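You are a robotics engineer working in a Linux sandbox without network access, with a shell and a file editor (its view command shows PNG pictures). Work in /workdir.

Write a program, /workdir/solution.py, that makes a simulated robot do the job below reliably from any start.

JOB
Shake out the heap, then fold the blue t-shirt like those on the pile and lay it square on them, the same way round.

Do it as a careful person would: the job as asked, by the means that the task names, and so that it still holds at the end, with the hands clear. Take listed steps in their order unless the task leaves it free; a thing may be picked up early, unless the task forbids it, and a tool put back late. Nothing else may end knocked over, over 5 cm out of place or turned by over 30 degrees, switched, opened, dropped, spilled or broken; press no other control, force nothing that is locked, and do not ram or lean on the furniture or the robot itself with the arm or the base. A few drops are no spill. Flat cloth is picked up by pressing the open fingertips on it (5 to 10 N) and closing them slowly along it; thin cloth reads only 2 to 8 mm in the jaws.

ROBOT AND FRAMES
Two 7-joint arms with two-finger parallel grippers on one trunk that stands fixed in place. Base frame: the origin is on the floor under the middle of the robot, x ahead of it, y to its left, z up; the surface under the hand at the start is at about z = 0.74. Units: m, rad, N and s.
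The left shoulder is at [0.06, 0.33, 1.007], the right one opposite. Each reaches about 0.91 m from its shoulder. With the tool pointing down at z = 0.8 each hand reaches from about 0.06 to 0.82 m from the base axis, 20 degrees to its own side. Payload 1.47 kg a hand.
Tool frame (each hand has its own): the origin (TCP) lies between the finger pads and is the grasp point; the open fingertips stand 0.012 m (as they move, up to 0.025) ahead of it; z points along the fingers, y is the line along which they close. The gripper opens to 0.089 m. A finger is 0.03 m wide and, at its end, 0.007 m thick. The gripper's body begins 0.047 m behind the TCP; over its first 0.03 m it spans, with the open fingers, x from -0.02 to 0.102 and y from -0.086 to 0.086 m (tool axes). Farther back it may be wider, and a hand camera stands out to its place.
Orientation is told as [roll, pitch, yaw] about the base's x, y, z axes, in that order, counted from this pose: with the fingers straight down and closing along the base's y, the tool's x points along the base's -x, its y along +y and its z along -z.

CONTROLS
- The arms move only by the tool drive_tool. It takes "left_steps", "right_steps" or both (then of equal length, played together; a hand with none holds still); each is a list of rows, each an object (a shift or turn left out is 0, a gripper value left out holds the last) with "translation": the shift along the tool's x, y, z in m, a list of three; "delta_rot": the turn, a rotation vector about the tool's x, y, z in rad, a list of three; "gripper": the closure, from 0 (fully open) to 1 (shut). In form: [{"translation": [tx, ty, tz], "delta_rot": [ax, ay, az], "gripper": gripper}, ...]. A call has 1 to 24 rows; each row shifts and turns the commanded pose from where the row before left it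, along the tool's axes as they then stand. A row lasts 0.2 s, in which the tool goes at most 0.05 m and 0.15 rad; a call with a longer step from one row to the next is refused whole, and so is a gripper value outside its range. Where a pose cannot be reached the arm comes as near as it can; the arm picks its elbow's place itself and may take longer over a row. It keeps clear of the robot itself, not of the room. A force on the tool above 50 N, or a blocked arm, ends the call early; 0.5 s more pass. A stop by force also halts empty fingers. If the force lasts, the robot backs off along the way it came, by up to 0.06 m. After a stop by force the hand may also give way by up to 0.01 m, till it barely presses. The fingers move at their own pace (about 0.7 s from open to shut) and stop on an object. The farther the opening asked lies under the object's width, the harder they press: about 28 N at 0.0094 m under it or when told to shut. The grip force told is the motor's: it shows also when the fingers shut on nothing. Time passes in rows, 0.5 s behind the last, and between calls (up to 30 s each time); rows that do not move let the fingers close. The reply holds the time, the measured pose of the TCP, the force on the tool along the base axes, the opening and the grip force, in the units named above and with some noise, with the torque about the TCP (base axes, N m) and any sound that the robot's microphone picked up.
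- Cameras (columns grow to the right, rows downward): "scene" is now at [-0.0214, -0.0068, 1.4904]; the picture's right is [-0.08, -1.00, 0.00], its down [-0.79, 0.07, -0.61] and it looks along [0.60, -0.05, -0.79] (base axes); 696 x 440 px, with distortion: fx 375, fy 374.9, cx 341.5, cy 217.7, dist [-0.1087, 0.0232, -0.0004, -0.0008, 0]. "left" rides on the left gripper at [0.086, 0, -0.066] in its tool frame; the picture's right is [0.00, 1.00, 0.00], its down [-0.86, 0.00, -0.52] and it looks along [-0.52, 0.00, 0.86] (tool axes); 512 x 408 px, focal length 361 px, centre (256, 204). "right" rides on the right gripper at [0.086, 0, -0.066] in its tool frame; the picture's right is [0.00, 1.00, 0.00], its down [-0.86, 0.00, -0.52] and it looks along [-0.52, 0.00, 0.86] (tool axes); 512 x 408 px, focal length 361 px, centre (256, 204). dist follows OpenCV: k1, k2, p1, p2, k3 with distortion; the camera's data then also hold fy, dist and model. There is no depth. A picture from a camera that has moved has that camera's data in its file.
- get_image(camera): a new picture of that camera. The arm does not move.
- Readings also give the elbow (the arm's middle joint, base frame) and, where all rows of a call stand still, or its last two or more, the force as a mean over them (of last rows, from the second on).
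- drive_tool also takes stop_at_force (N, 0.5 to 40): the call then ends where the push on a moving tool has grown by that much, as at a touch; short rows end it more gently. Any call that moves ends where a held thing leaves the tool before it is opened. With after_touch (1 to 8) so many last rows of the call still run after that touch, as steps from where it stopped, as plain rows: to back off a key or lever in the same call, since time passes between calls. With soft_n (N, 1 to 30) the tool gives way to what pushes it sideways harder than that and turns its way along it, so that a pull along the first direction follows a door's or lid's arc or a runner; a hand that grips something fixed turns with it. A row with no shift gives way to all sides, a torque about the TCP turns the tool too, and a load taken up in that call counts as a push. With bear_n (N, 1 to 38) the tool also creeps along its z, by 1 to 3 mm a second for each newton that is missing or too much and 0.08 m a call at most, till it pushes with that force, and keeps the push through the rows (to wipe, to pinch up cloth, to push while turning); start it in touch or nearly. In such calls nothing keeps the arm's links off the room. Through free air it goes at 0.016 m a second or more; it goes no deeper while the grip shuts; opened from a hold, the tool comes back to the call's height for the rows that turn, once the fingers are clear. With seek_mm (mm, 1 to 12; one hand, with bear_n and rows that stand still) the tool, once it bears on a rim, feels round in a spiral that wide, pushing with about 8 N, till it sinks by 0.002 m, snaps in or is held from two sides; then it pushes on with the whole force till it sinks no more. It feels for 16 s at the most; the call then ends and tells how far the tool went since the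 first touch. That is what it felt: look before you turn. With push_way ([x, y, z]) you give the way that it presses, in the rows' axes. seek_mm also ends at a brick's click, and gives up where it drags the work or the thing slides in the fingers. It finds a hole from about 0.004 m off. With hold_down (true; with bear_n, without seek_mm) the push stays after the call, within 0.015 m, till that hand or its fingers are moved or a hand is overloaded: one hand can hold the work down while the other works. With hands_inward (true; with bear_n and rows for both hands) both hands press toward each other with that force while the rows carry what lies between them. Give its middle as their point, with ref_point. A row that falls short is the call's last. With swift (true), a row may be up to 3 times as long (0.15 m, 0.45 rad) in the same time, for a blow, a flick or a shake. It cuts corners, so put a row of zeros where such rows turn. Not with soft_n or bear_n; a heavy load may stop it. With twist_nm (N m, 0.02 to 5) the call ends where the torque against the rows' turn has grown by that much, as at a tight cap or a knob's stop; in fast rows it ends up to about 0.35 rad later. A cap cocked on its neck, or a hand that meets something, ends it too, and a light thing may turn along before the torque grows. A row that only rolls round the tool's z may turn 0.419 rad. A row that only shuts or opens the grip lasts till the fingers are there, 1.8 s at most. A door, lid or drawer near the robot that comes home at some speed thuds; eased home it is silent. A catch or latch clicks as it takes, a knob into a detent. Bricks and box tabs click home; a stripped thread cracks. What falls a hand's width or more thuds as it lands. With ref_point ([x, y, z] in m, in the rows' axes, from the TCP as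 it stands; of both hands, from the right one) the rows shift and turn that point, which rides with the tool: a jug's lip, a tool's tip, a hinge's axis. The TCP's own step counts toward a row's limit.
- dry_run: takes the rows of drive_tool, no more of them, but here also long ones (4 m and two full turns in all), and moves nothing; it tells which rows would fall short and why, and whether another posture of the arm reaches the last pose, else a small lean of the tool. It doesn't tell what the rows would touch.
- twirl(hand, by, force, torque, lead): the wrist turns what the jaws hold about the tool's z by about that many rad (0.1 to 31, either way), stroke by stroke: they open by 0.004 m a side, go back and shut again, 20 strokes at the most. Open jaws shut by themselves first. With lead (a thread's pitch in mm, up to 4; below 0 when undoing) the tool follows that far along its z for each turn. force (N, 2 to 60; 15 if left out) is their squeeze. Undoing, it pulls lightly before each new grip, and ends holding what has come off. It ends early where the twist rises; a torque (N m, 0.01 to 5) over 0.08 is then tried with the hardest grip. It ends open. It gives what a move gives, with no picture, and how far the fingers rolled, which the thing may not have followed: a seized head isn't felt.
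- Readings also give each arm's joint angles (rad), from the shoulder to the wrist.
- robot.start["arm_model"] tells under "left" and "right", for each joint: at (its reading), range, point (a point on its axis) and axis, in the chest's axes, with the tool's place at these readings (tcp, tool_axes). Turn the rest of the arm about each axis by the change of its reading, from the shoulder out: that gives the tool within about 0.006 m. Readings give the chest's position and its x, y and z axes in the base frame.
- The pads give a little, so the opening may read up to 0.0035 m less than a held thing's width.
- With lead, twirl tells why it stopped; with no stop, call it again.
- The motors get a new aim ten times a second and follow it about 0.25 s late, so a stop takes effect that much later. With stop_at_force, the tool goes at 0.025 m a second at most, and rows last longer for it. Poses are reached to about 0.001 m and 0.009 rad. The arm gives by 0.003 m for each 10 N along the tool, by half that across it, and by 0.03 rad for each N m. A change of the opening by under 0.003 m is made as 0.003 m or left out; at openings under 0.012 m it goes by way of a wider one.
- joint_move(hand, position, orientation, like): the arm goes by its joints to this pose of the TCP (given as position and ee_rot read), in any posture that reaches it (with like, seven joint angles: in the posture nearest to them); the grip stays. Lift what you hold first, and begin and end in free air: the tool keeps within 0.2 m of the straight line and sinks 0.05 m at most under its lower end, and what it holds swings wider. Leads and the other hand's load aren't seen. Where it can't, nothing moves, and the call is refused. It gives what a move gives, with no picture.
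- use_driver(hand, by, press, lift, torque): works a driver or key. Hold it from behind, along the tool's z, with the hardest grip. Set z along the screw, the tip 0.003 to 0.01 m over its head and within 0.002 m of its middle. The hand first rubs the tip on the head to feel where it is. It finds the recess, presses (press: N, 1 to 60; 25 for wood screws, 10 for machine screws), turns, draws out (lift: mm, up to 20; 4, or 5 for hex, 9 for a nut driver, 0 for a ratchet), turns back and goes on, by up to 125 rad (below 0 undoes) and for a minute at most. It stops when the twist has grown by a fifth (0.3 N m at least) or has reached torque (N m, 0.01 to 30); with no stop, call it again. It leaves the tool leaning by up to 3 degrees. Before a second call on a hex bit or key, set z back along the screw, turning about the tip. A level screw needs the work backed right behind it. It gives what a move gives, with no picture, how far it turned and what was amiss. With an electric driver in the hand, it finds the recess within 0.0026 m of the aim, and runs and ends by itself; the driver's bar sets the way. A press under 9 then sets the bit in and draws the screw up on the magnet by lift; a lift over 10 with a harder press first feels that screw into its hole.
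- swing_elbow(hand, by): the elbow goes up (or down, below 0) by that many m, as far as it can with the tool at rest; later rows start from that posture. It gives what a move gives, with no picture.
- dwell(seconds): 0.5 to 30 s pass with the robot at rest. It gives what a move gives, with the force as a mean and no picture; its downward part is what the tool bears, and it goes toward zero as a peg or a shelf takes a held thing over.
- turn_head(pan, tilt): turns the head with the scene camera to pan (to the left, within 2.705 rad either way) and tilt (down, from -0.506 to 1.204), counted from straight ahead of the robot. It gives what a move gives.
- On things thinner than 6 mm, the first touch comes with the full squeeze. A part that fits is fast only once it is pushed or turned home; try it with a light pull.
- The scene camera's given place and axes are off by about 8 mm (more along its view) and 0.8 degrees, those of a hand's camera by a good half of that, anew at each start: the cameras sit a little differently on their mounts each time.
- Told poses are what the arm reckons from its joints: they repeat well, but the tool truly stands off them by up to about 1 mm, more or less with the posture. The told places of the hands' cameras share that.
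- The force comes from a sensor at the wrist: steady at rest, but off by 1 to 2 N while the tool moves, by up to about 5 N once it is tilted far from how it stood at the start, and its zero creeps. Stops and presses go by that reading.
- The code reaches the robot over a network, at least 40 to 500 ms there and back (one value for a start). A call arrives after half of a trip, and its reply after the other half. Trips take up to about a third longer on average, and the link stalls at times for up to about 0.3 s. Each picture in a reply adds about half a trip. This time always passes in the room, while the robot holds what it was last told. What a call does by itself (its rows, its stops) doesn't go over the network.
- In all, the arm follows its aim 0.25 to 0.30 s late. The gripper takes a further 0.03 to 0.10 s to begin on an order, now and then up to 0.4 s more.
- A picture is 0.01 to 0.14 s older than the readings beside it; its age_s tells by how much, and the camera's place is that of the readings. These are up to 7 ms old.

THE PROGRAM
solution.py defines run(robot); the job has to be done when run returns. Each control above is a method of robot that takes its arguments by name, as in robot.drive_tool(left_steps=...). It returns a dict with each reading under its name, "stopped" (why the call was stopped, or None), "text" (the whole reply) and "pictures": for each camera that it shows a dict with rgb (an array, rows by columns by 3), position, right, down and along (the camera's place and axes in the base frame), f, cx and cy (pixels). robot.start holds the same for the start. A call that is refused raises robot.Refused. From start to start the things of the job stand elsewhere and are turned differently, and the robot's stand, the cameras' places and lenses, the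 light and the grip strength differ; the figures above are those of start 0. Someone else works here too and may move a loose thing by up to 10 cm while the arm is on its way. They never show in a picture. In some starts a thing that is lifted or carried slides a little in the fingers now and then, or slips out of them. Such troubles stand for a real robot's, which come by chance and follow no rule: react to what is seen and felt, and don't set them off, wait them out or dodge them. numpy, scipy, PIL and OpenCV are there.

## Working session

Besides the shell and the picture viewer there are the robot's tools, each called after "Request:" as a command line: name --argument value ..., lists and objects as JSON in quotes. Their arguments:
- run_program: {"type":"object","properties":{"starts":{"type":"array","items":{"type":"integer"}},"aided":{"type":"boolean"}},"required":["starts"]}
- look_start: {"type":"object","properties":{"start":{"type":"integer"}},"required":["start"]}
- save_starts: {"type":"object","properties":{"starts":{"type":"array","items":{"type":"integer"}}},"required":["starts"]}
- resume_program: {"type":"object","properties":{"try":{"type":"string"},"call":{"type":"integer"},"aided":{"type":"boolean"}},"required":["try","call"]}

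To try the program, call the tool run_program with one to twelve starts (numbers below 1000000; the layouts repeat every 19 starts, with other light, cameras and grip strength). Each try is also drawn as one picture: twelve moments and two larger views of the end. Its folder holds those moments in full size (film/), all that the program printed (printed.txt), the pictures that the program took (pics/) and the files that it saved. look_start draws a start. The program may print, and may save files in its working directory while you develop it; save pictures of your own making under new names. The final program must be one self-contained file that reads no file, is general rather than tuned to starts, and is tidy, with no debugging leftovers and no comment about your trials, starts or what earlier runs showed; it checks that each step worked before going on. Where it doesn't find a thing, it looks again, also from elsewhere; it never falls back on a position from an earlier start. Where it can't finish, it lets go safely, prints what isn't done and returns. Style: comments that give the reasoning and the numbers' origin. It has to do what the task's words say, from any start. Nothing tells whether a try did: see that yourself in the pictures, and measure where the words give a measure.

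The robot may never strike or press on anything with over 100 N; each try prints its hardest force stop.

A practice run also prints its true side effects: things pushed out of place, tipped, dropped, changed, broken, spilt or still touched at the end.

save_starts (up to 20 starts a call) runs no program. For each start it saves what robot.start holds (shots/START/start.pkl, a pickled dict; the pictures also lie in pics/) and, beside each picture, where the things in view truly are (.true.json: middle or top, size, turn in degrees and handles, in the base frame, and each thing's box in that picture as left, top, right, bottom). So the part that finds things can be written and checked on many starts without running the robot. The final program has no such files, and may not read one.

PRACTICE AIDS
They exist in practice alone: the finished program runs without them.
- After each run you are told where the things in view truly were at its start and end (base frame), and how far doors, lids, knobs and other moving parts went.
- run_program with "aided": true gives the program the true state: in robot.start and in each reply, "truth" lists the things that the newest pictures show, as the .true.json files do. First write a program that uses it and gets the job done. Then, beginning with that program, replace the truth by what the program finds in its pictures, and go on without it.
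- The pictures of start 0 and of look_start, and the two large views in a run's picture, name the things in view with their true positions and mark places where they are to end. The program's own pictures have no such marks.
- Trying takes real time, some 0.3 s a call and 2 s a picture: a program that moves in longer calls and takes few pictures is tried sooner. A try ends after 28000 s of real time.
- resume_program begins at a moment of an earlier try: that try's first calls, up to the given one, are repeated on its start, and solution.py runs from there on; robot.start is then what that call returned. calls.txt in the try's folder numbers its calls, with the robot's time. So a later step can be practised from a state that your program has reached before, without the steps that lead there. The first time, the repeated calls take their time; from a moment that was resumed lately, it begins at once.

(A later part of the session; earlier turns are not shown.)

View /workdir/pics/sheet0.png

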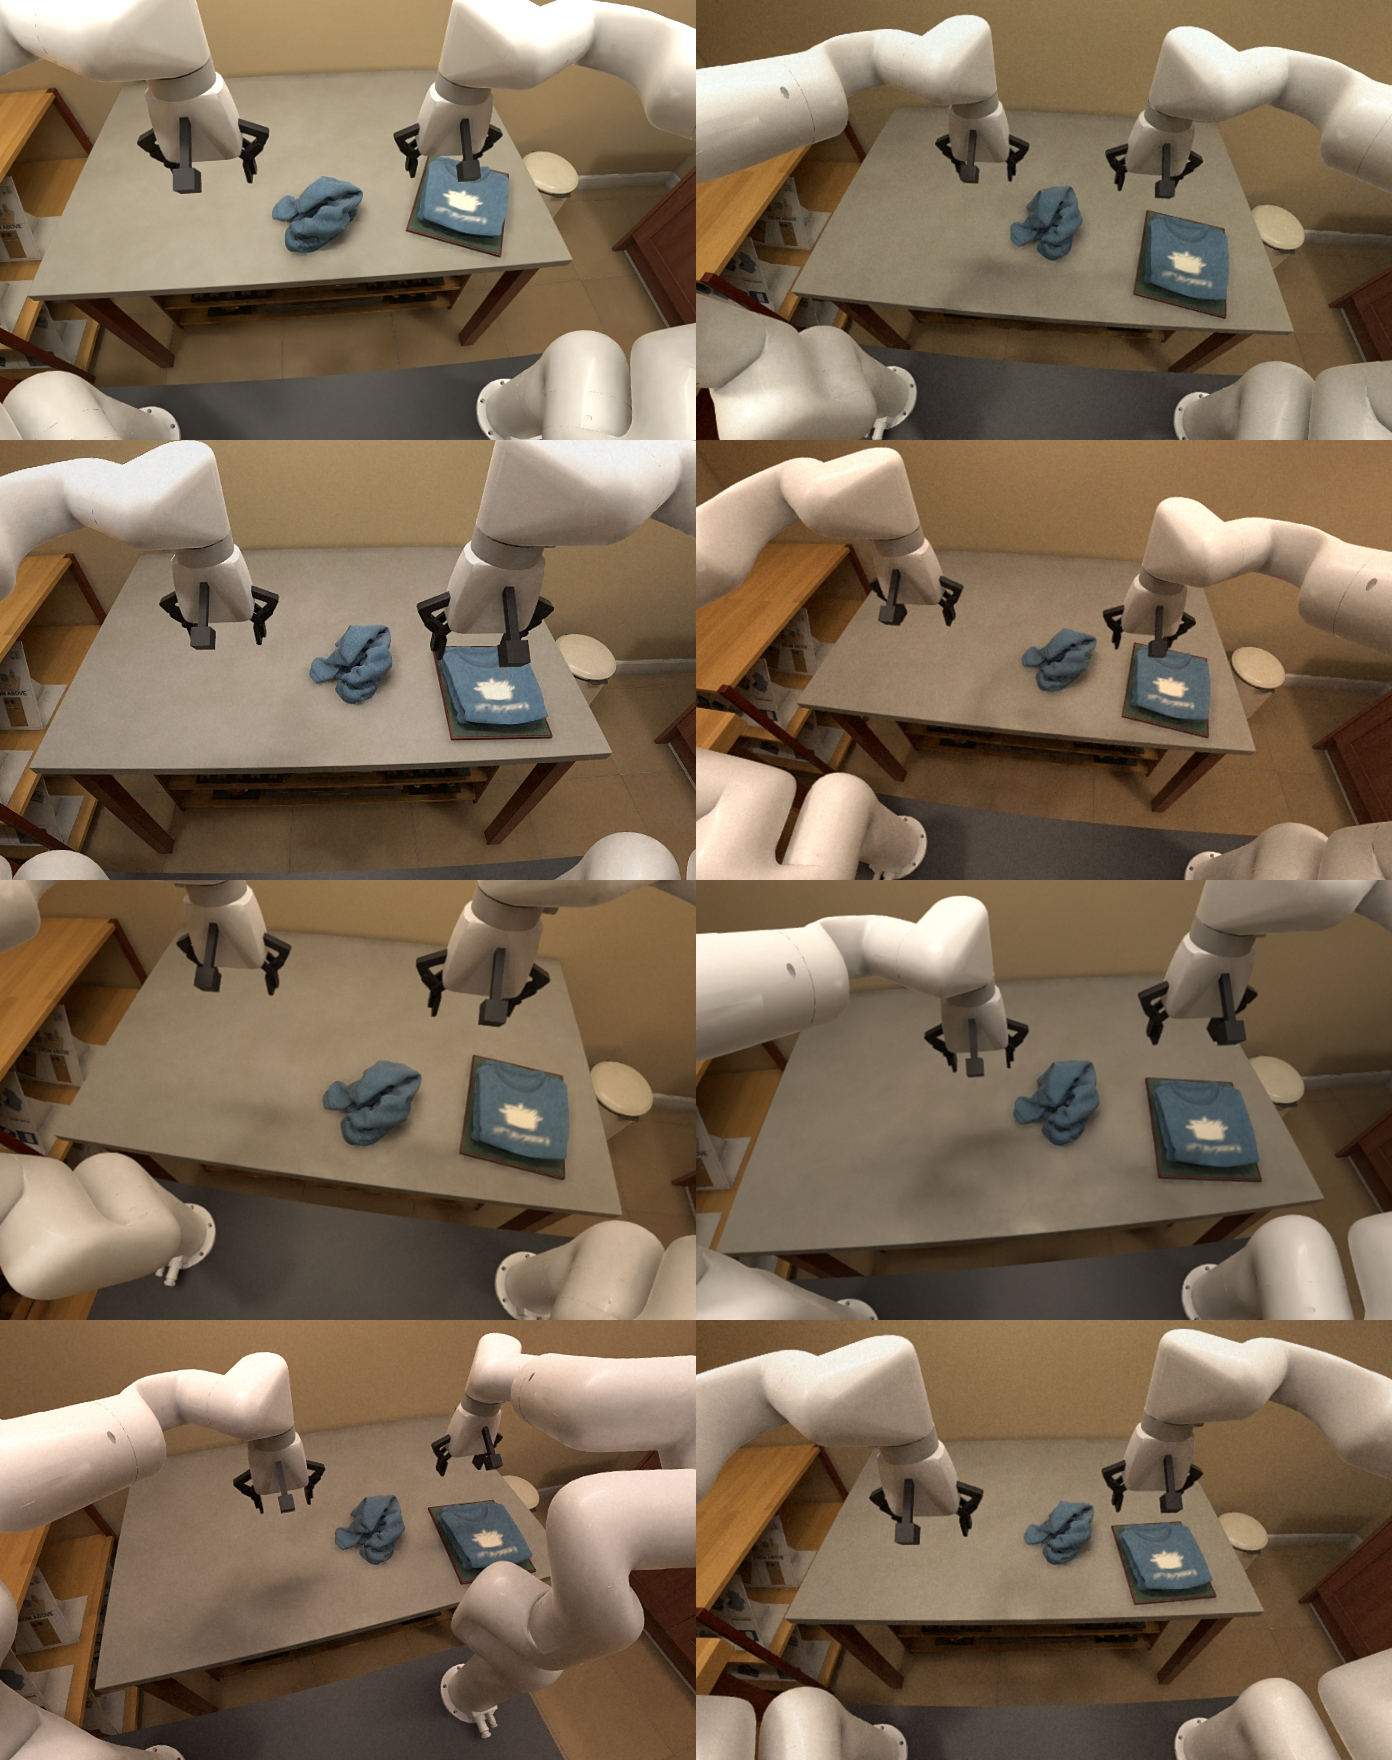

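View /workdir/pics/sheet1.png

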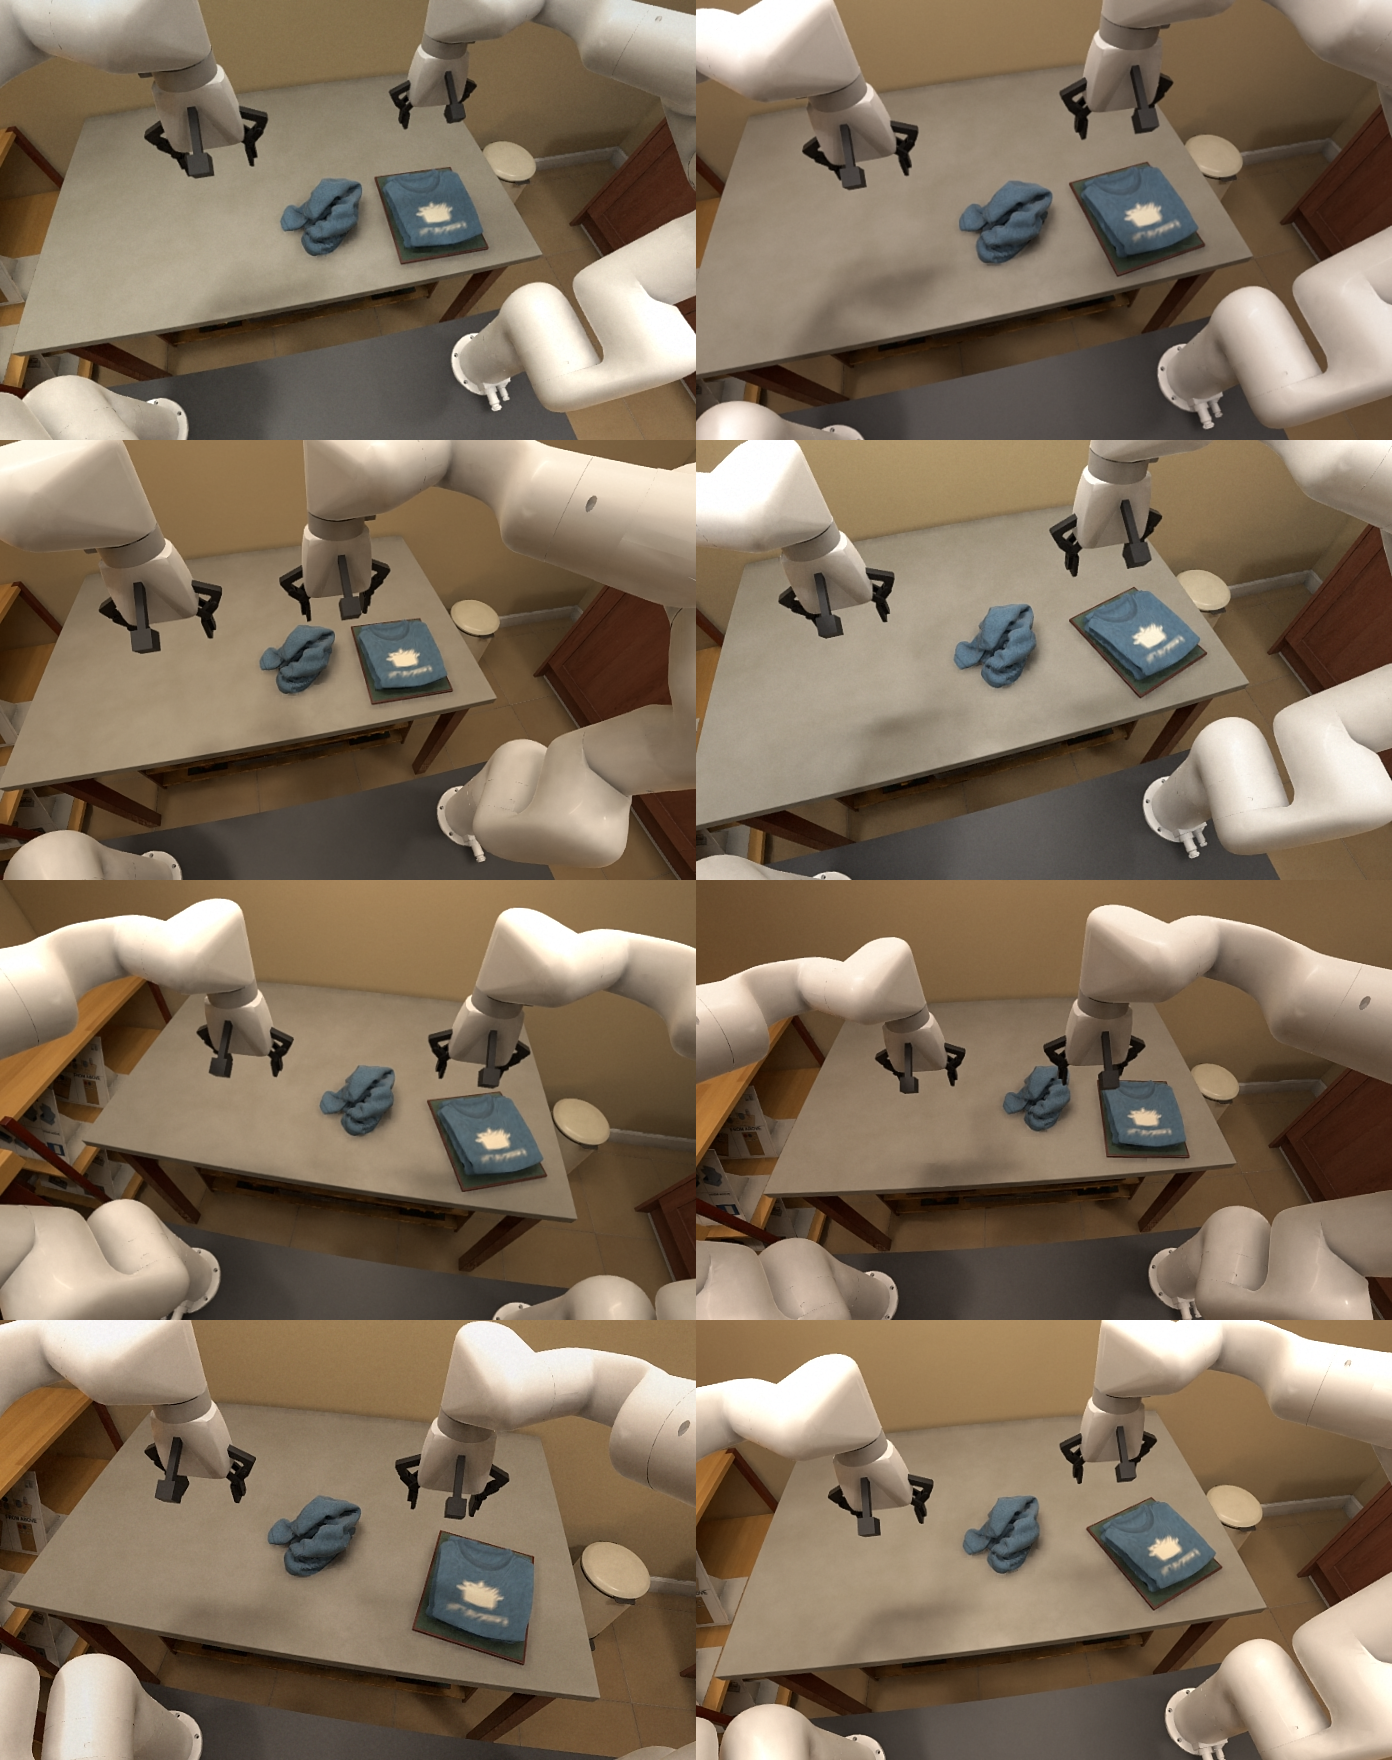

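```bash
cd /workdir; cat > geo.py <<'E'
import numpy as np, cv2
def project(p, P):
    P=np.asarray(P,float); d=P-np.asarray(p['position'])
    x=d@np.asarray(p['right']); y=d@np.asarray(p['down']); z=d@np.asarray(p['along'])
    x=x/z; y=y/z
    if 'dist' in p and p['dist'] is not None:
        k1,k2,p1,p2,k3=p['dist']; r2=x*x+y*y
        s=1+k1*r2+k2*r2*r2+k3*r2**3
        x,y=x*s+2*p1*x*y+p2*(r2+2*x*x), y*s+p1*(r2+2*y*y)+2*p2*x*y
    u=p['f']*x+p['cx']; v=p.get('fy',p['f'])*y+p['cy']
    u=np.where(z>0.01,u,-1e4)
    return np.stack([u,v],-1)
def ortho(p,z=0.74,x0=0.0,x1=1.4,y0=-1.0,y1=1.0,res=0.004):
    xs=np.arange(x1,x0,-res); ys=np.arange(y1,y0,-res)
    X,Y=np.meshgrid(xs,ys,indexing='ij')
    uv=project(p,np.stack([X,Y,np.full_like(X,z)],-1)).astype(np.float32)
    return cv2.remap(p['rgb'],uv[...,0],uv[...,1],cv2.INTER_LINEAR)
def load(path):
    import json
    from PIL import Image
    p=json.load(open(path.replace('.png','.json'))); p['rgb']=np.array(Image.open(path).convert('RGB')); return p
E
python3 -c "
from geo import *
from PIL import Image
W=np.zeros((280*5,400*4,3),np.uint8)
for i in range(19):
    p=load(f'shots/{i}/pics/000_scene.png')
    o=ortho(p,res=0.005).copy()
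    for x in np.arange(0.2,1.4,0.2): cv2.line(o,(0,int((1.4-x)/.005)),(400,int((1.4-x)/.005)),(0,255,0),1)
    for y in np.arange(-.8,1,0.2): cv2.line(o,(int((1-y)/.005),0),(int((1-y)/.005),280),(0,255,0) if abs(y)>.01 else (255,0,0),1)
    cv2.putText(o,str(i),(5,20),0,0.7,(255,255,0),2)
    W[(i//4)*280:(i//4+1)*280,(i%4)*400:(i%4+1)*400]=o[:280,:400]
Image.fromarray(W).save('pics/orthos.png')
"
```

```text
(no output)
```

View /workdir/pics/orthos.png

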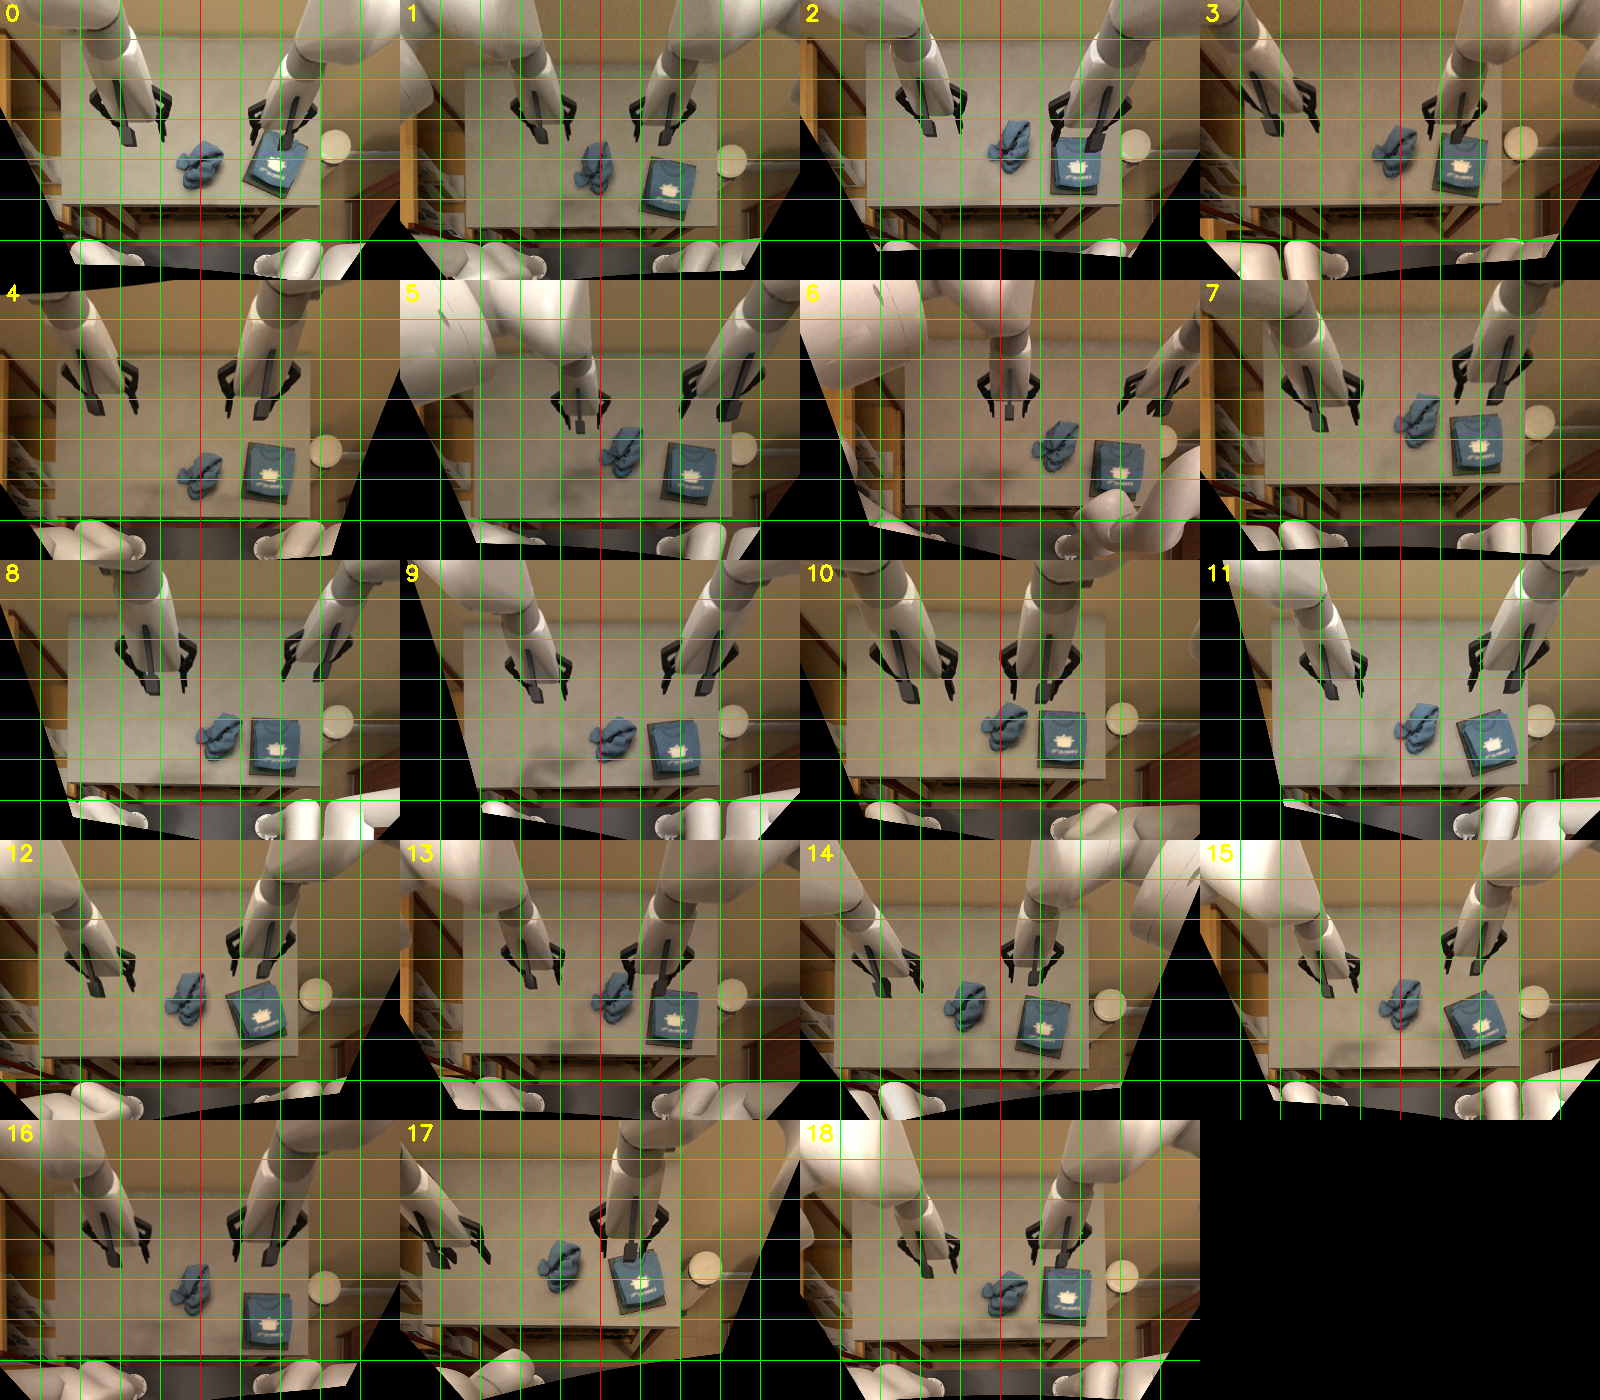

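```bash
cd /workdir; cat > lib0.py <<'E'
import numpy as np, cv2, time
from scipy.spatial.transform import Rotation as Rot, Slerp
R0=np.diag([-1.,1.,-1.])
def ori(roll=0,pitch=0,yaw=0): return Rot.from_euler('xyz',[roll,pitch,yaw]).as_matrix()@R0
class Rig:
    def __init__(s,robot):
        s.r=robot; s.last=robot.start; s.pose={}; s.sync()
    def sync(s,hands=('left','right')):
        for h in hands: s.pose[h]=(np.array(s.last[h+'_position']),ori(*s.last[h+'_ee_rot']))
    def take(s,rep):
        s.last={**s.last,**rep}; return rep
    def rows(s,h,path):
        p,R=s.pose[h]; out=[]
        for q,Q,g in path:
            row={'translation':(R.T@(q-p)).tolist(),'delta_rot':Rot.from_matrix(R.T@Q).as_rotvec().tolist()}
            if g is not None: row['gripper']=float(g)
            out.append(row); p,R=q,Q
        return out
    def play(s,paths,**kw):
        n=len(next(iter(paths.values())))
        for i in range(0,n,24):
            a={h+'_steps':s.rows(h,p[i:i+24]) for h,p in paths.items()}
            t=time.time()
            rep=s.take(s.r.drive_tool(**a,**kw))
            for h,p in paths.items():
                want=p[i:i+24][-1][0]
                e=np.array(rep[h+'_position'])-want
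                print(f"  t={rep['clock']:.1f} {h} at {rep[h+'_position']} err {np.round(e*1000,1)} F {rep[h+'_contact_force']} w {rep[h+'_grip_width']} stop {rep['stopped']} real {time.time()-t:.1f}")
            s.sync(paths.keys())
            if rep['stopped']: break
        return rep
    def move(s,step=0.045,turn=0.14,hold=0,n=None,kw={},**goals):
        m=1; G={}
        for h,g in goals.items():
            p,R=s.pose[h]; g=list(g)+[None]*(3-len(g))
            q=p if g[0] is None else np.array(g[0],float); Q=R if g[1] is None else g[1]
            rv=Rot.from_matrix(R.T@Q).as_rotvec(); G[h]=(p,R,q,rv,g[2])
            m=max(m,int(np.ceil(np.linalg.norm(q-p)/step)),int(np.ceil(np.linalg.norm(rv)/turn)))
        n=n or m
        paths={h:[(p+(q-p)*min(k/n,1),R@Rot.from_rotvec(rv*min(k/n,1)).as_matrix(),g) for k in range(1,n+1+hold)] for h,(p,R,q,rv,g) in G.items()}
        return s.play(paths,**kw)
    def pic(s,c):
        rep=s.take(s.r.get_image(camera=c)); return rep['pictures'][c]
    def show(s):
        for t in s.last.get('truth',[]) if isinstance(s.last.get('truth'),list) else [s.last.get('truth')]:
            if t and t.get('name')=='blue t-shirt': print('   TRUTH',t)
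E
cat > solution.py <<'E'
import sys; sys.path.insert(0,'/workdir')
exec(open('/workdir/lib0.py').read())
def run(robot):
    g=Rig(robot)
    print(robot.start.get('truth'))
    rep=g.move(left=([0.54,0.02,0.98],ori(0,0.54,0)),right=([0.56,-0.37,0.98],ori(0,0.54,0)))
    print(rep['text']); print(rep.keys(), rep['pictures'].keys())
    g.pic('left'); g.pic('right'); g.show()
    g.move(left=([0.56,-0.02,0.90],ori()),right=([0.45,-0.5,1.1],ori()))
    g.move(left=([0.56,-0.02,0.80],ori()),step=0.02)
    g.move(left=(None,None,1.0),hold=3)
    g.move(left=([0.56,0.1,1.35],ori(0,-0.6,0)))
    g.pic('scene'); g.show()
E
cat > mk.sh <<'E'
#!/bin/bash
# mk.sh exp.py : join the library and an experiment into solution.py
cat ${LIB:-lib0.py} $1 > solution.py
E
chmod +x mk.sh; tail -n +3 solution.py > e1.py; ./mk.sh e1.py
```

```text
(no output)
```

Request:
run_program --starts '[0]' --aided true

```text
start 0: the program ran to its end; ended at 17 s after 8 calls; force stops 0; side effects: class tee is still touched; picture: runs/003_start0/film.png
truly, at the start (base frame, m): blue t-shirt middle [0.54, -0.007, 0.775], its own corners (two of the hem, then the upper outer ends) [[0.538, -0.072, 0.741], [0.515, -0.007, 0.741], [0.593, 0.087, 0.741], [0.585, -0.001, 0.741]], the middle of its top edge [0.567, -0.002, 0.816], 17% lying open; folded blue t-shirt middle [0.559, -0.37, 0.78], turned -113.0 degrees; folded blue t-shirt middle [0.57, -0.367, 0.759], turned -115.0 degrees; shirt board middle [0.566, -0.37, 0.744], turned -114.0 degrees
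truly, at the end (base frame, m): blue t-shirt middle [0.571, 0.102, 1.27], its own corners (two of the hem, then the upper outer ends) [[0.603, 0.102, 1.073], [0.533, 0.089, 1.115], [0.653, 0.162, 1.262], [0.641, 0.124, 1.296]], the middle of its top edge [0.571, 0.101, 1.36], 10% lying open; folded blue t-shirt middle [0.559, -0.37, 0.78], turned -113.0 degrees; folded blue t-shirt middle [0.57, -0.367, 0.759], turned -115.0 degrees; shirt board middle [0.566, -0.37, 0.744], turned -114.0 degrees
_grip_width: 0.0888
left_gripper_force: 0.1
left_joint angles: [0.354, 1.126, 0.653, 0.319, -0.253, 2.194, -2.452]
left_elbow: [0.3139, 0.2021, 1.095]
right_position: [0.5599, -0.3698, 0.9798]
right_ee_rot: [0.0, 0.537, -0.001]
right_contact_force: [0.2, -0.1, -0.9]
right_wrist_torque: [0.02, 0.1, -0.01]
right_grip_width: 0.0888
right_gripper_force: 0.1
right_joint angles: [2.433, -1.164, -1.538, 1.052, -0.967, 2.279, -2.627]
right_elbow: [0.2981, -0.465, 1.1239]
left joints allow a turn about the tool's z of: [0.0, 0.0]
right joints allow a turn about the tool's z of: [6.109, -0.524]
chest position: [-0.0001, -0.0003, 1.007]
chest axes: [[1.0, 0.0, 0.0], [0.0, 1.0, 0.0], [0.0, 0.0, 1.0]]
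head pan, tilt: [-0.084, 0.918]
dict_keys(['stopped', 'text', 'clock', 'left_position', 'left_ee_rot', 'left_contact_force', 'left_wrist_torque', 'left_grip_width', 'left_gripper_force', 'left_joint angles', 'left_elbow', 'right_position', 'right_ee_rot', 'right_contact_force', 'right_wrist_torque', 'right_grip_width', 'right_gripper_force', 'right_joint angles', 'right_elbow', "left joints allow a turn about the tool's z of", "right joints allow a turn about the tool's z of", 'chest position', 'chest axes', 'head pan, tilt', 'truth', 'pictures']) dict_keys([])
   TRUTH {'name': 'blue t-shirt', 'centre': [0.54, -0.007, 0.775], 'corners': [[0.447, 0.067, 0.743], [0.553, -0.107, 0.8], [0.628, -0.049, 0.771], [0.58, 0.11, 0.743]], 'top_z': 0.842, 'own_corners': [[0.538, -0.072, 0.741], [0.515, -0.007, 0.741], [0.593, 0.087, 0.741], [0.585, -0.001, 0.741]], 'lies_open': 0.17, 'neck': [0.567, -0.002, 0.816]}
  t=7.4 left at [0.5617, -0.0197, 0.9005] err [1.7 0.3 0.5] F [-0.1, 0.0, 0.0] w 0.0888 stop None real 2.1
  t=7.4 right at [0.4519, -0.4993, 1.1002] err [1.9 0.7 0.2] F [0.3, -0.1, -0.1] w 0.0888 stop None real 2.1
  t=9.3 left at [0.5603, -0.0199, 0.8002] err [0.3 0.1 0.2] F [0.1, -0.1, 0.5] w 0.0888 stop None real 8.5
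  t=13.1 left at [0.5603, -0.0203, 0.8002] err [ 0.  -0.4  0. ] F [0.3, 0.3, 1.5] w 0.0184 stop None real 47.0
  t=16.5 left at [0.5608, 0.0976, 1.3499] err [ 0.8 -2.4 -0.1] F [-0.1, 0.0, -0.7] w 0.018 stop None real 47.4
   TRUTH {'name': 'blue t-shirt', 'centre': [0.57, 0.102, 1.27], 'corners': [[0.491, 0.059, 1.219], [0.639, 0.056, 1.323], [0.651, 0.166, 1.272], [0.504, 0.132, 1.107]], 'top_z': 1.383, 'own_corners': [[0.597, 0.104, 1.072], [0.53, 0.088, 1.115], [0.653, 0.162, 1.262], [0.641, 0.124, 1.296]], 'lies_open': 0.1, 'neck': [0.571, 0.1, 1.36]}
```

View /workdir/runs/003_start0/film.png

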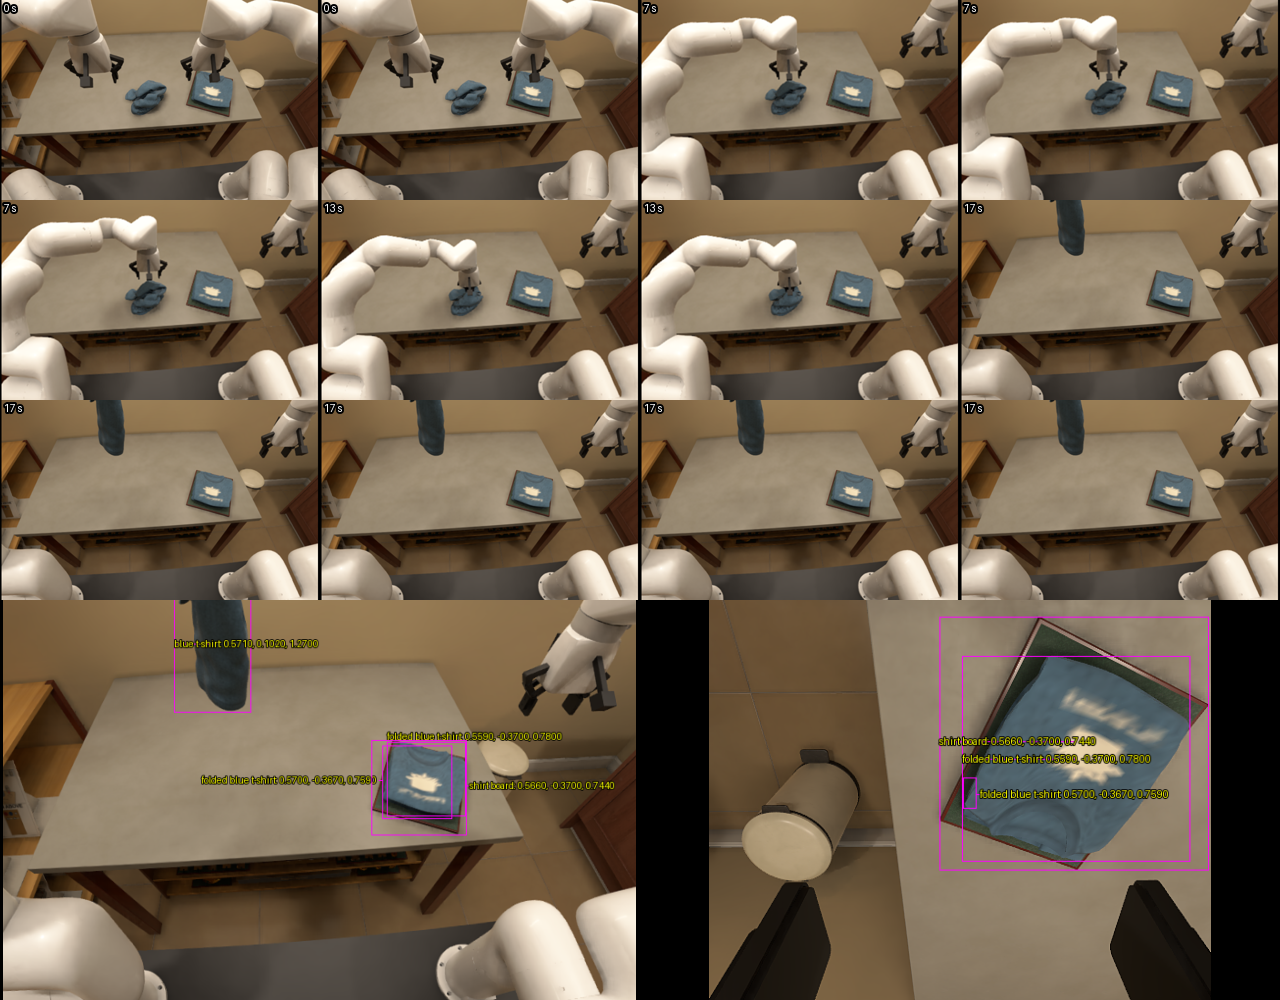

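```bash
cd /workdir; ls -R runs/003_start0; cat runs/003_start0/calls.txt; head -12 runs/003_start0/printed.txt | cut -c1-300; cat > sheet.py <<'E'
import sys
from PIL import Image
def sheet(files,out,cols=3,scale=1.0):
    ims=[Image.open(f).convert('RGB') for f in files]
    ims=[i.resize((int(i.width*scale),int(i.height*scale)),Image.LANCZOS) for i in ims]
    w=max(i.width for i in ims); h=max(i.height for i in ims)
    cols=min(cols,len(ims)); W=Image.new('RGB',(w*cols,h*((len(ims)+cols-1)//cols)))
    for k,i in enumerate(ims): W.paste(i,((k%cols)*w,(k//cols)*h))
    W.save(out)
if __name__=='__main__':
    sheet(sys.argv[3:],'/workdir/pics/s.png',int(sys.argv[1]),float(sys.argv[2]))
E
python3 sheet.py 2 1.4 runs/003_start0/pics/00[1-9]*.png
```

```text
runs/003_start0:
calls.txt
film
film.png
pics
printed.txt
solution.py

runs/003_start0/film:
00_0s.png
01_0s.png
02_7s.png
03_7s.png
04_7s.png
05_13s.png
06_13s.png
07_17s.png
08_17s.png
09_17s.png
10_17s.png
11_17s.png

runs/003_start0/pics:
000_left.json
000_left.png
000_right.json
000_right.png
000_scene.json
000_scene.png
002_left.json
002_left.png
003_right.json
003_right.png
010_scene.json
010_scene.png
1 4.5 s drive_tool
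2 4.6 s get_image
3 4.8 s get_image
4 7.4 s drive_tool
5 9.3 s drive_tool
6 13.1 s drive_tool
7 16.5 s drive_tool
8 16.6 s get_image
[{'name': 'blue t-shirt', 'centre': [0.54, -0.007, 0.775], 'corners': [[0.447, 0.067, 0.743], [0.553, -0.107, 0.8], [0.628, -0.049, 0.771], [0.58, 0.11, 0.743]], 'top_z': 0.842, 'own_corners': [[0.538, -0.072, 0.741], [0.515, -0.007, 0.741], [0.593, 0.087, 0.741], [0.585, -0.001, 0.741]], 'lies_open
  t=4.5 left at [0.538, 0.0199, 0.979] err [-2.  -0.1 -1. ] F [-0.2, 0.1, -0.2] w 0.0888 stop None real 4.6
  t=4.5 right at [0.5599, -0.3698, 0.9798] err [-0.1  0.2 -0.2] F [0.2, -0.1, -0.9] w 0.0888 stop None real 4.6
clock: 4.5
left_position: [0.538, 0.0199, 0.979]
left_ee_rot: [-0.002, 0.536, 0.002]
left_contact_force: [-0.2, 0.1, -0.2]
left_wrist_torque: [-0.02, 0.01, 0.0]
left_grip_width: 0.0888
left_gripper_force: 0.1
left_joint angles: [0.354, 1.126, 0.653, 0.319, -0.253, 2.194, -2.452]
left_elbow: [0.3139, 0.2021, 1.095]
```

View /workdir/pics/s.png

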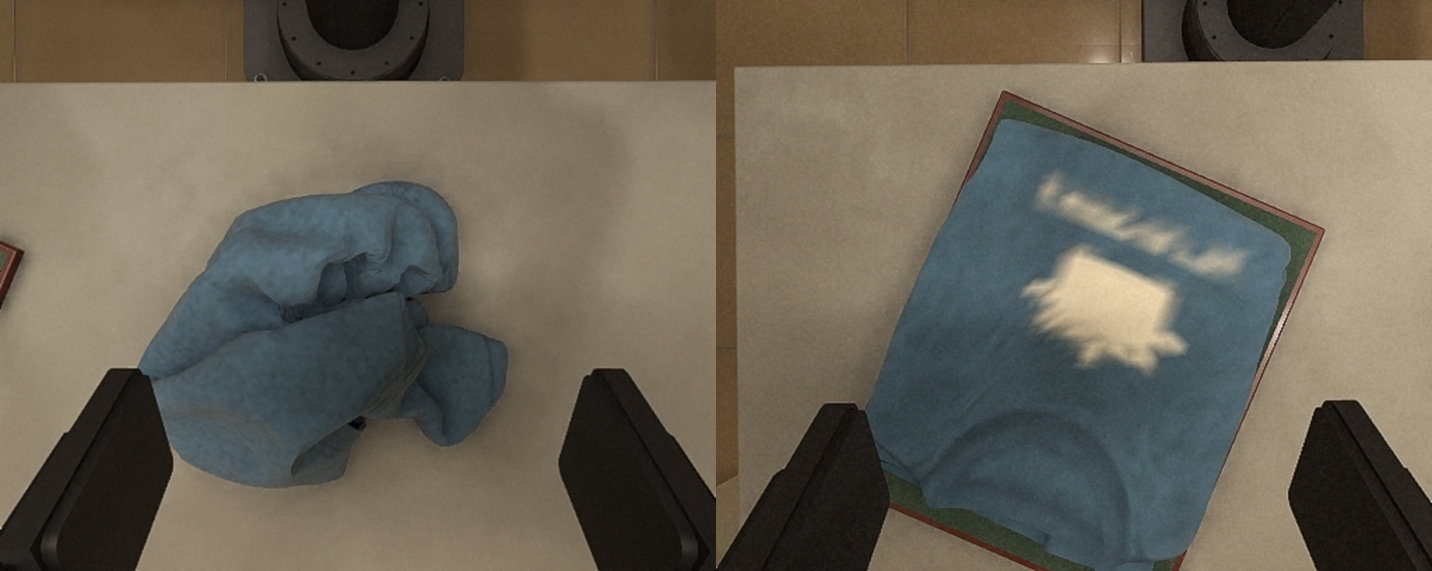

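```bash
cd /workdir; cat > e2.py <<'E'
def run(robot):
    print('wall',time.time())
    g=Rig(robot)
    T=[t for t in robot.start['truth'] if t['name']=='blue t-shirt'][0]
    c=np.array(T['centre']); variant=0 if abs(c[1]+0.007)<0.003 else 1
    if variant==0:
        p=np.array(T['own_corners'][2]); 
        g.move(left=([p[0],p[1]-0.005,0.85],ori(0,0,0),0.45),right=([0.45,-0.45,1.1],ori()))
        g.move(left=([p[0],p[1]-0.005,0.765],ori()))
        g.move(left=([p[0],p[1]-0.005,0.745],ori()),step=0.005,kw=dict(stop_at_force=5))
        q=g.pose['left']
        g.play({'left':[(q[0],q[1],x) for x in (0.6,0.75,0.9,1.0,1.0)]},bear_n=6)
        g.pic('left')
    else:
        p=np.array(T['neck'])
        g.move(left=([p[0],p[1],0.88],ori(0,0,0),0.6),right=([0.45,-0.45,1.1],ori()))
        g.move(left=([p[0],p[1],p[2]+0.0],ori()),step=0.03)
        g.move(left=(None,None,1.0))
        g.pic('left')
    g.move(left=([0.56,0.1,1.45],ori(0,-1.2,0)))
    g.take(robot.turn_head(pan=0.15,tilt=0.5))
    g.pic('scene'); g.show()
    q=g.pose['left']
    g.play({'left':[(q[0]+[0,0,dz],q[1],None) for dz in (-0.12,-0.12,0,0,-0.12,-0.12,0,0)]},swift=True)
    t=time.time(); g.take(robot.dwell(seconds=1.5)); print('dwell',time.time()-t,g.last['left_contact_force'])
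    t=time.time(); g.pic('scene'); g.show(); print('pic',time.time()-t)
    t=time.time(); g.take(robot.dwell(seconds=1.5)); print('dwell',time.time()-t,g.last['left_contact_force'])
    g.pic('scene'); g.show();
    print('wall',time.time())
E
./mk.sh e2.py
```

```text
(no output)
```

Request:
run_program --starts '[0,1]' --aided true

```text
start 0: the program ran to its end; ended at 25 s after 13 calls; force stops 0; side effects: class tee is still touched; picture: runs/004_start0/film.png
truly, at the start (base frame, m): blue t-shirt middle [0.54, -0.007, 0.775], its own corners (two of the hem, then the upper outer ends) [[0.538, -0.072, 0.741], [0.515, -0.007, 0.741], [0.593, 0.087, 0.741], [0.585, -0.001, 0.741]], the middle of its top edge [0.567, -0.002, 0.816], 17% lying open; folded blue t-shirt middle [0.559, -0.37, 0.78], turned -113.0 degrees; folded blue t-shirt middle [0.57, -0.367, 0.759], turned -115.0 degrees; shirt board middle [0.566, -0.37, 0.744], turned -114.0 degrees
truly, at the end (base frame, m): blue t-shirt middle [0.576, 0.1, 1.151], its own corners (two of the hem, then the upper outer ends) [[0.564, 0.108, 0.891], [0.61, 0.154, 1.07], [0.592, 0.101, 1.442], [0.642, 0.086, 0.944]], the middle of its top edge [0.567, 0.058, 1.197], 9% lying open; folded blue t-shirt middle [0.559, -0.37, 0.78], turned -113.0 degrees; folded blue t-shirt middle [0.57, -0.367, 0.759], turned -115.0 degrees; shirt board middle [0.566, -0.37, 0.744], turned -114.0 degrees
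wall 1798394335.186976
  t=2.3 left at [0.5935, 0.0814, 0.8506] err [ 0.5 -0.6  0.6] F [0.6, -0.4, 0.7] w 0.0488 stop None real 2.3
  t=2.3 right at [0.4497, -0.4505, 1.1001] err [-0.3 -0.5  0.1] F [0.1, -0.1, 0.1] w 0.0888 stop None real 2.3
  t=3.4 left at [0.594, 0.0821, 0.7666] err [1.  0.1 1.6] F [-0.3, -0.4, 4.1] w 0.0492 stop None real 4.0
  t=4.5 left at [0.5943, 0.0822, 0.7665] err [ 1.3  0.2 21.5] F [0.1, 0.4, 2.9] w 0.0492 stop stopped in row 3 (left hand): the force on the tool changed by as much as was asked; the commanded pose now lies on the row's line, as far along as the tool got real 15.8
  t=12.2 left at [0.5945, 0.0816, 0.7689] err [ 0.2 -0.6  2.4] F [-0.6, 0.1, 7.0] w 0.0089 stop None real 94.4
  t=16.2 left at [0.561, 0.0985, 1.4466] err [ 1.  -1.5 -3.4] F [0.0, -0.6, -0.9] w 0.0048 stop None real 37.6
   TRUTH {'name': 'blue t-shirt', 'centre': [0.579, 0.097, 1.152], 'corners': [[0.505, 0.143, 1.021], [0.535, 0.02, 0.97], [0.678, 0.075, 0.999], [0.619, 0.15, 1.082]], 'top_z': 1.46, 'own_corners': [[0.561, 0.096, 0.896], [0.619, 0.149, 1.071], [0.591, 0.101, 1.442], [0.655, 0.084, 0.949]], 'lies_open': 0.09, 'neck': [0.574, 0.06, 1.197]}
  t=20.4 left at [0.5613, 0.0988, 1.4464] err [ 0.3  0.3 -0.2] F [-0.2, -0.2, -0.8] w 0.0048 stop None real 15.1
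dwell 6.601826190948486 [-0.3, -0.1, -0.8]
   TRUTH {'name': 'blue t-shirt', 'centre': [0.576, 0.099, 1.151], 'corners': [[0.498, 0.136, 1.021], [0.536, 0.027, 0.964], [0.663, 0.071, 0.994], [0.609, 0.154, 1.082]], 'top_z': 1.459, 'own_corners': [[0.563, 0.105, 0.891], [0.609, 0.153, 1.07], [0.592, 0.101, 1.442], [0.642, 0.085, 0.944]], 'lies_open': 0.09, 'neck': [0.567, 0.057, 1.197]}
pic 1.955141544342041
dwell 6.390321969985962 [-0.3, 0.0, -0.8]
   TRUTH {'name': 'blue t-shirt', 'centre': [0.576, 0.1, 1.151], 'corners': [[0.499, 0.139, 1.021], [0.536, 0.031, 0.964], [0.663, 0.071, 0.994], [0.611, 0.155, 1.082]], 'top_z': 1.46, 'own_corners': [[0.564, 0.108, 0.891], [0.611, 0.154, 1.07], [0.592, 0.101, 1.442], [0.642, 0.086, 0.944]], 'lies_open': 0.09, 'neck': [0.567, 0.058, 1.196]}
wall 1798394534.6411552

start 1: the program ran to its end; ended at 23 s after 12 calls; force stops 0; side effects: class tee is still touched; picture: runs/004_start1/film.png
truly, at the start (base frame, m): blue t-shirt middle [0.546, 0.014, 0.775], its own corners (two of the hem, then the upper outer ends) [[0.593, -0.032, 0.741], [0.529, -0.004, 0.741], [0.512, 0.116, 0.741], [0.572, 0.051, 0.741]], the middle of its top edge [0.56, 0.037, 0.816], 17% lying open; folded blue t-shirt middle [0.45, -0.347, 0.78], turned -102.0 degrees; folded blue t-shirt middle [0.46, -0.35, 0.759], turned -104.0 degrees; shirt board middle [0.456, -0.346, 0.744], turned -103.0 degrees
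truly, at the end (base frame, m): blue t-shirt middle [0.61, 0.095, 1.263], its own corners (two of the hem, then the upper outer ends) [[0.643, 0.04, 1.029], [0.633, 0.066, 1.038], [0.598, 0.128, 1.227], [0.619, 0.159, 1.237]], the middle of its top edge [0.591, 0.102, 1.438], 9% lying open; folded blue t-shirt middle [0.45, -0.347, 0.78], turned -102.0 degrees; folded blue t-shirt middle [0.46, -0.35, 0.759], turned -104.0 degrees; shirt board middle [0.456, -0.346, 0.744], turned -103.0 degrees
wall 1798394335.2981045
  t=3.0 left at [0.5603, 0.0371, 0.881] err [0.3 0.1 1. ] F [-0.3, -0.3, 0.4] w 0.0356 stop None real 3.0
  t=3.0 right at [0.4502, -0.4482, 1.1002] err [0.2 1.8 0.2] F [-0.2, 0.0, -0.2] w 0.0888 stop None real 3.0
  t=5.3 left at [0.5602, 0.0364, 0.8148] err [ 0.2 -0.6 -1.2] F [-0.2, -0.1, 0.7] w 0.0356 stop None real 20.6
  t=7.2 left at [0.5604, 0.0366, 0.8152] err [0.2 0.2 0.4] F [-0.6, -0.4, 0.2] w 0.0036 stop None real 24.5
  t=11.6 left at [0.5601, 0.0988, 1.4492] err [ 0.1 -1.2 -0.8] F [-0.3, -0.1, -1.1] w 0.0036 stop None real 48.4
   TRUTH {'name': 'blue t-shirt', 'centre': [0.613, 0.094, 1.267], 'corners': [[0.537, 0.077, 1.062], [0.671, 0.03, 1.126], [0.693, 0.137, 1.247], [0.555, 0.137, 1.064]], 'top_z': 1.474, 'own_corners': [[0.646, 0.026, 1.039], [0.625, 0.059, 1.046], [0.603, 0.129, 1.227], [0.633, 0.157, 1.241]], 'lies_open': 0.09, 'neck': [0.59, 0.103, 1.438]}
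  t=16.6 left at [0.5599, 0.0988, 1.45] err [-0.2  0.   0.8] F [-0.5, 0.0, -0.5] w 0.0036 stop None real 22.7
dwell 11.930461883544922 [-0.7, 0.2, -0.5]
   TRUTH {'name': 'blue t-shirt', 'centre': [0.61, 0.095, 1.263], 'corners': [[0.529, 0.07, 1.058], [0.661, 0.04, 1.108], [0.681, 0.148, 1.242], [0.548, 0.13, 1.059]], 'top_z': 1.474, 'own_corners': [[0.643, 0.04, 1.029], [0.633, 0.066, 1.038], [0.599, 0.128, 1.227], [0.619, 0.159, 1.237]], 'lies_open': 0.09, 'neck': [0.591, 0.102, 1.438]}
pic 3.9565699100494385
dwell 11.381721496582031 [-0.6, 0.1, -0.4]
   TRUTH {'name': 'blue t-shirt', 'centre': [0.61, 0.095, 1.263], 'corners': [[0.53, 0.067, 1.058], [0.662, 0.041, 1.108], [0.681, 0.149, 1.242], [0.545, 0.128, 1.059]], 'top_z': 1.474, 'own_corners': [[0.644, 0.04, 1.029], [0.634, 0.066, 1.038], [0.598, 0.128, 1.227], [0.619, 0.159, 1.238]], 'lies_open': 0.09, 'neck': [0.591, 0.102, 1.438]}
wall 1798394507.6829164
```

```bash
cd /workdir; ls runs; python3 sheet.py 4 0.7 runs/004*/pics/0[0-9][1-9]*.png runs/004*/pics/0[1-9]0*.png runs/005*/pics/0[0-9][1-9]*.png runs/005*/pics/0[1-9]0*.png 2>&1 | tail -1; ls runs/00[45]*/pics/*.png
```

```text
002_start1
003_start0
004_start0
004_start1
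FileNotFoundError: [Errno 2] No such file or directory: 'runs/005*/pics/0[0-9][1-9]*.png'
runs/004_start0/pics/000_left.png
runs/004_start0/pics/000_right.png
runs/004_start0/pics/000_scene.png
runs/004_start0/pics/006_left.png
runs/004_start0/pics/010_scene.png
runs/004_start0/pics/013_scene.png
runs/004_start0/pics/015_scene.png
runs/004_start1/pics/000_left.png
runs/004_start1/pics/000_right.png
runs/004_start1/pics/000_scene.png
runs/004_start1/pics/005_left.png
runs/004_start1/pics/009_scene.png
runs/004_start1/pics/013_scene.png
runs/004_start1/pics/015_scene.png
```

```bash
cd /workdir; python3 sheet.py 3 0.8 runs/004_start0/pics/{006_left,010_scene,015_scene}.png runs/004_start1/pics/{005_left,009_scene,015_scene}.png
```

```text
(no output)
```

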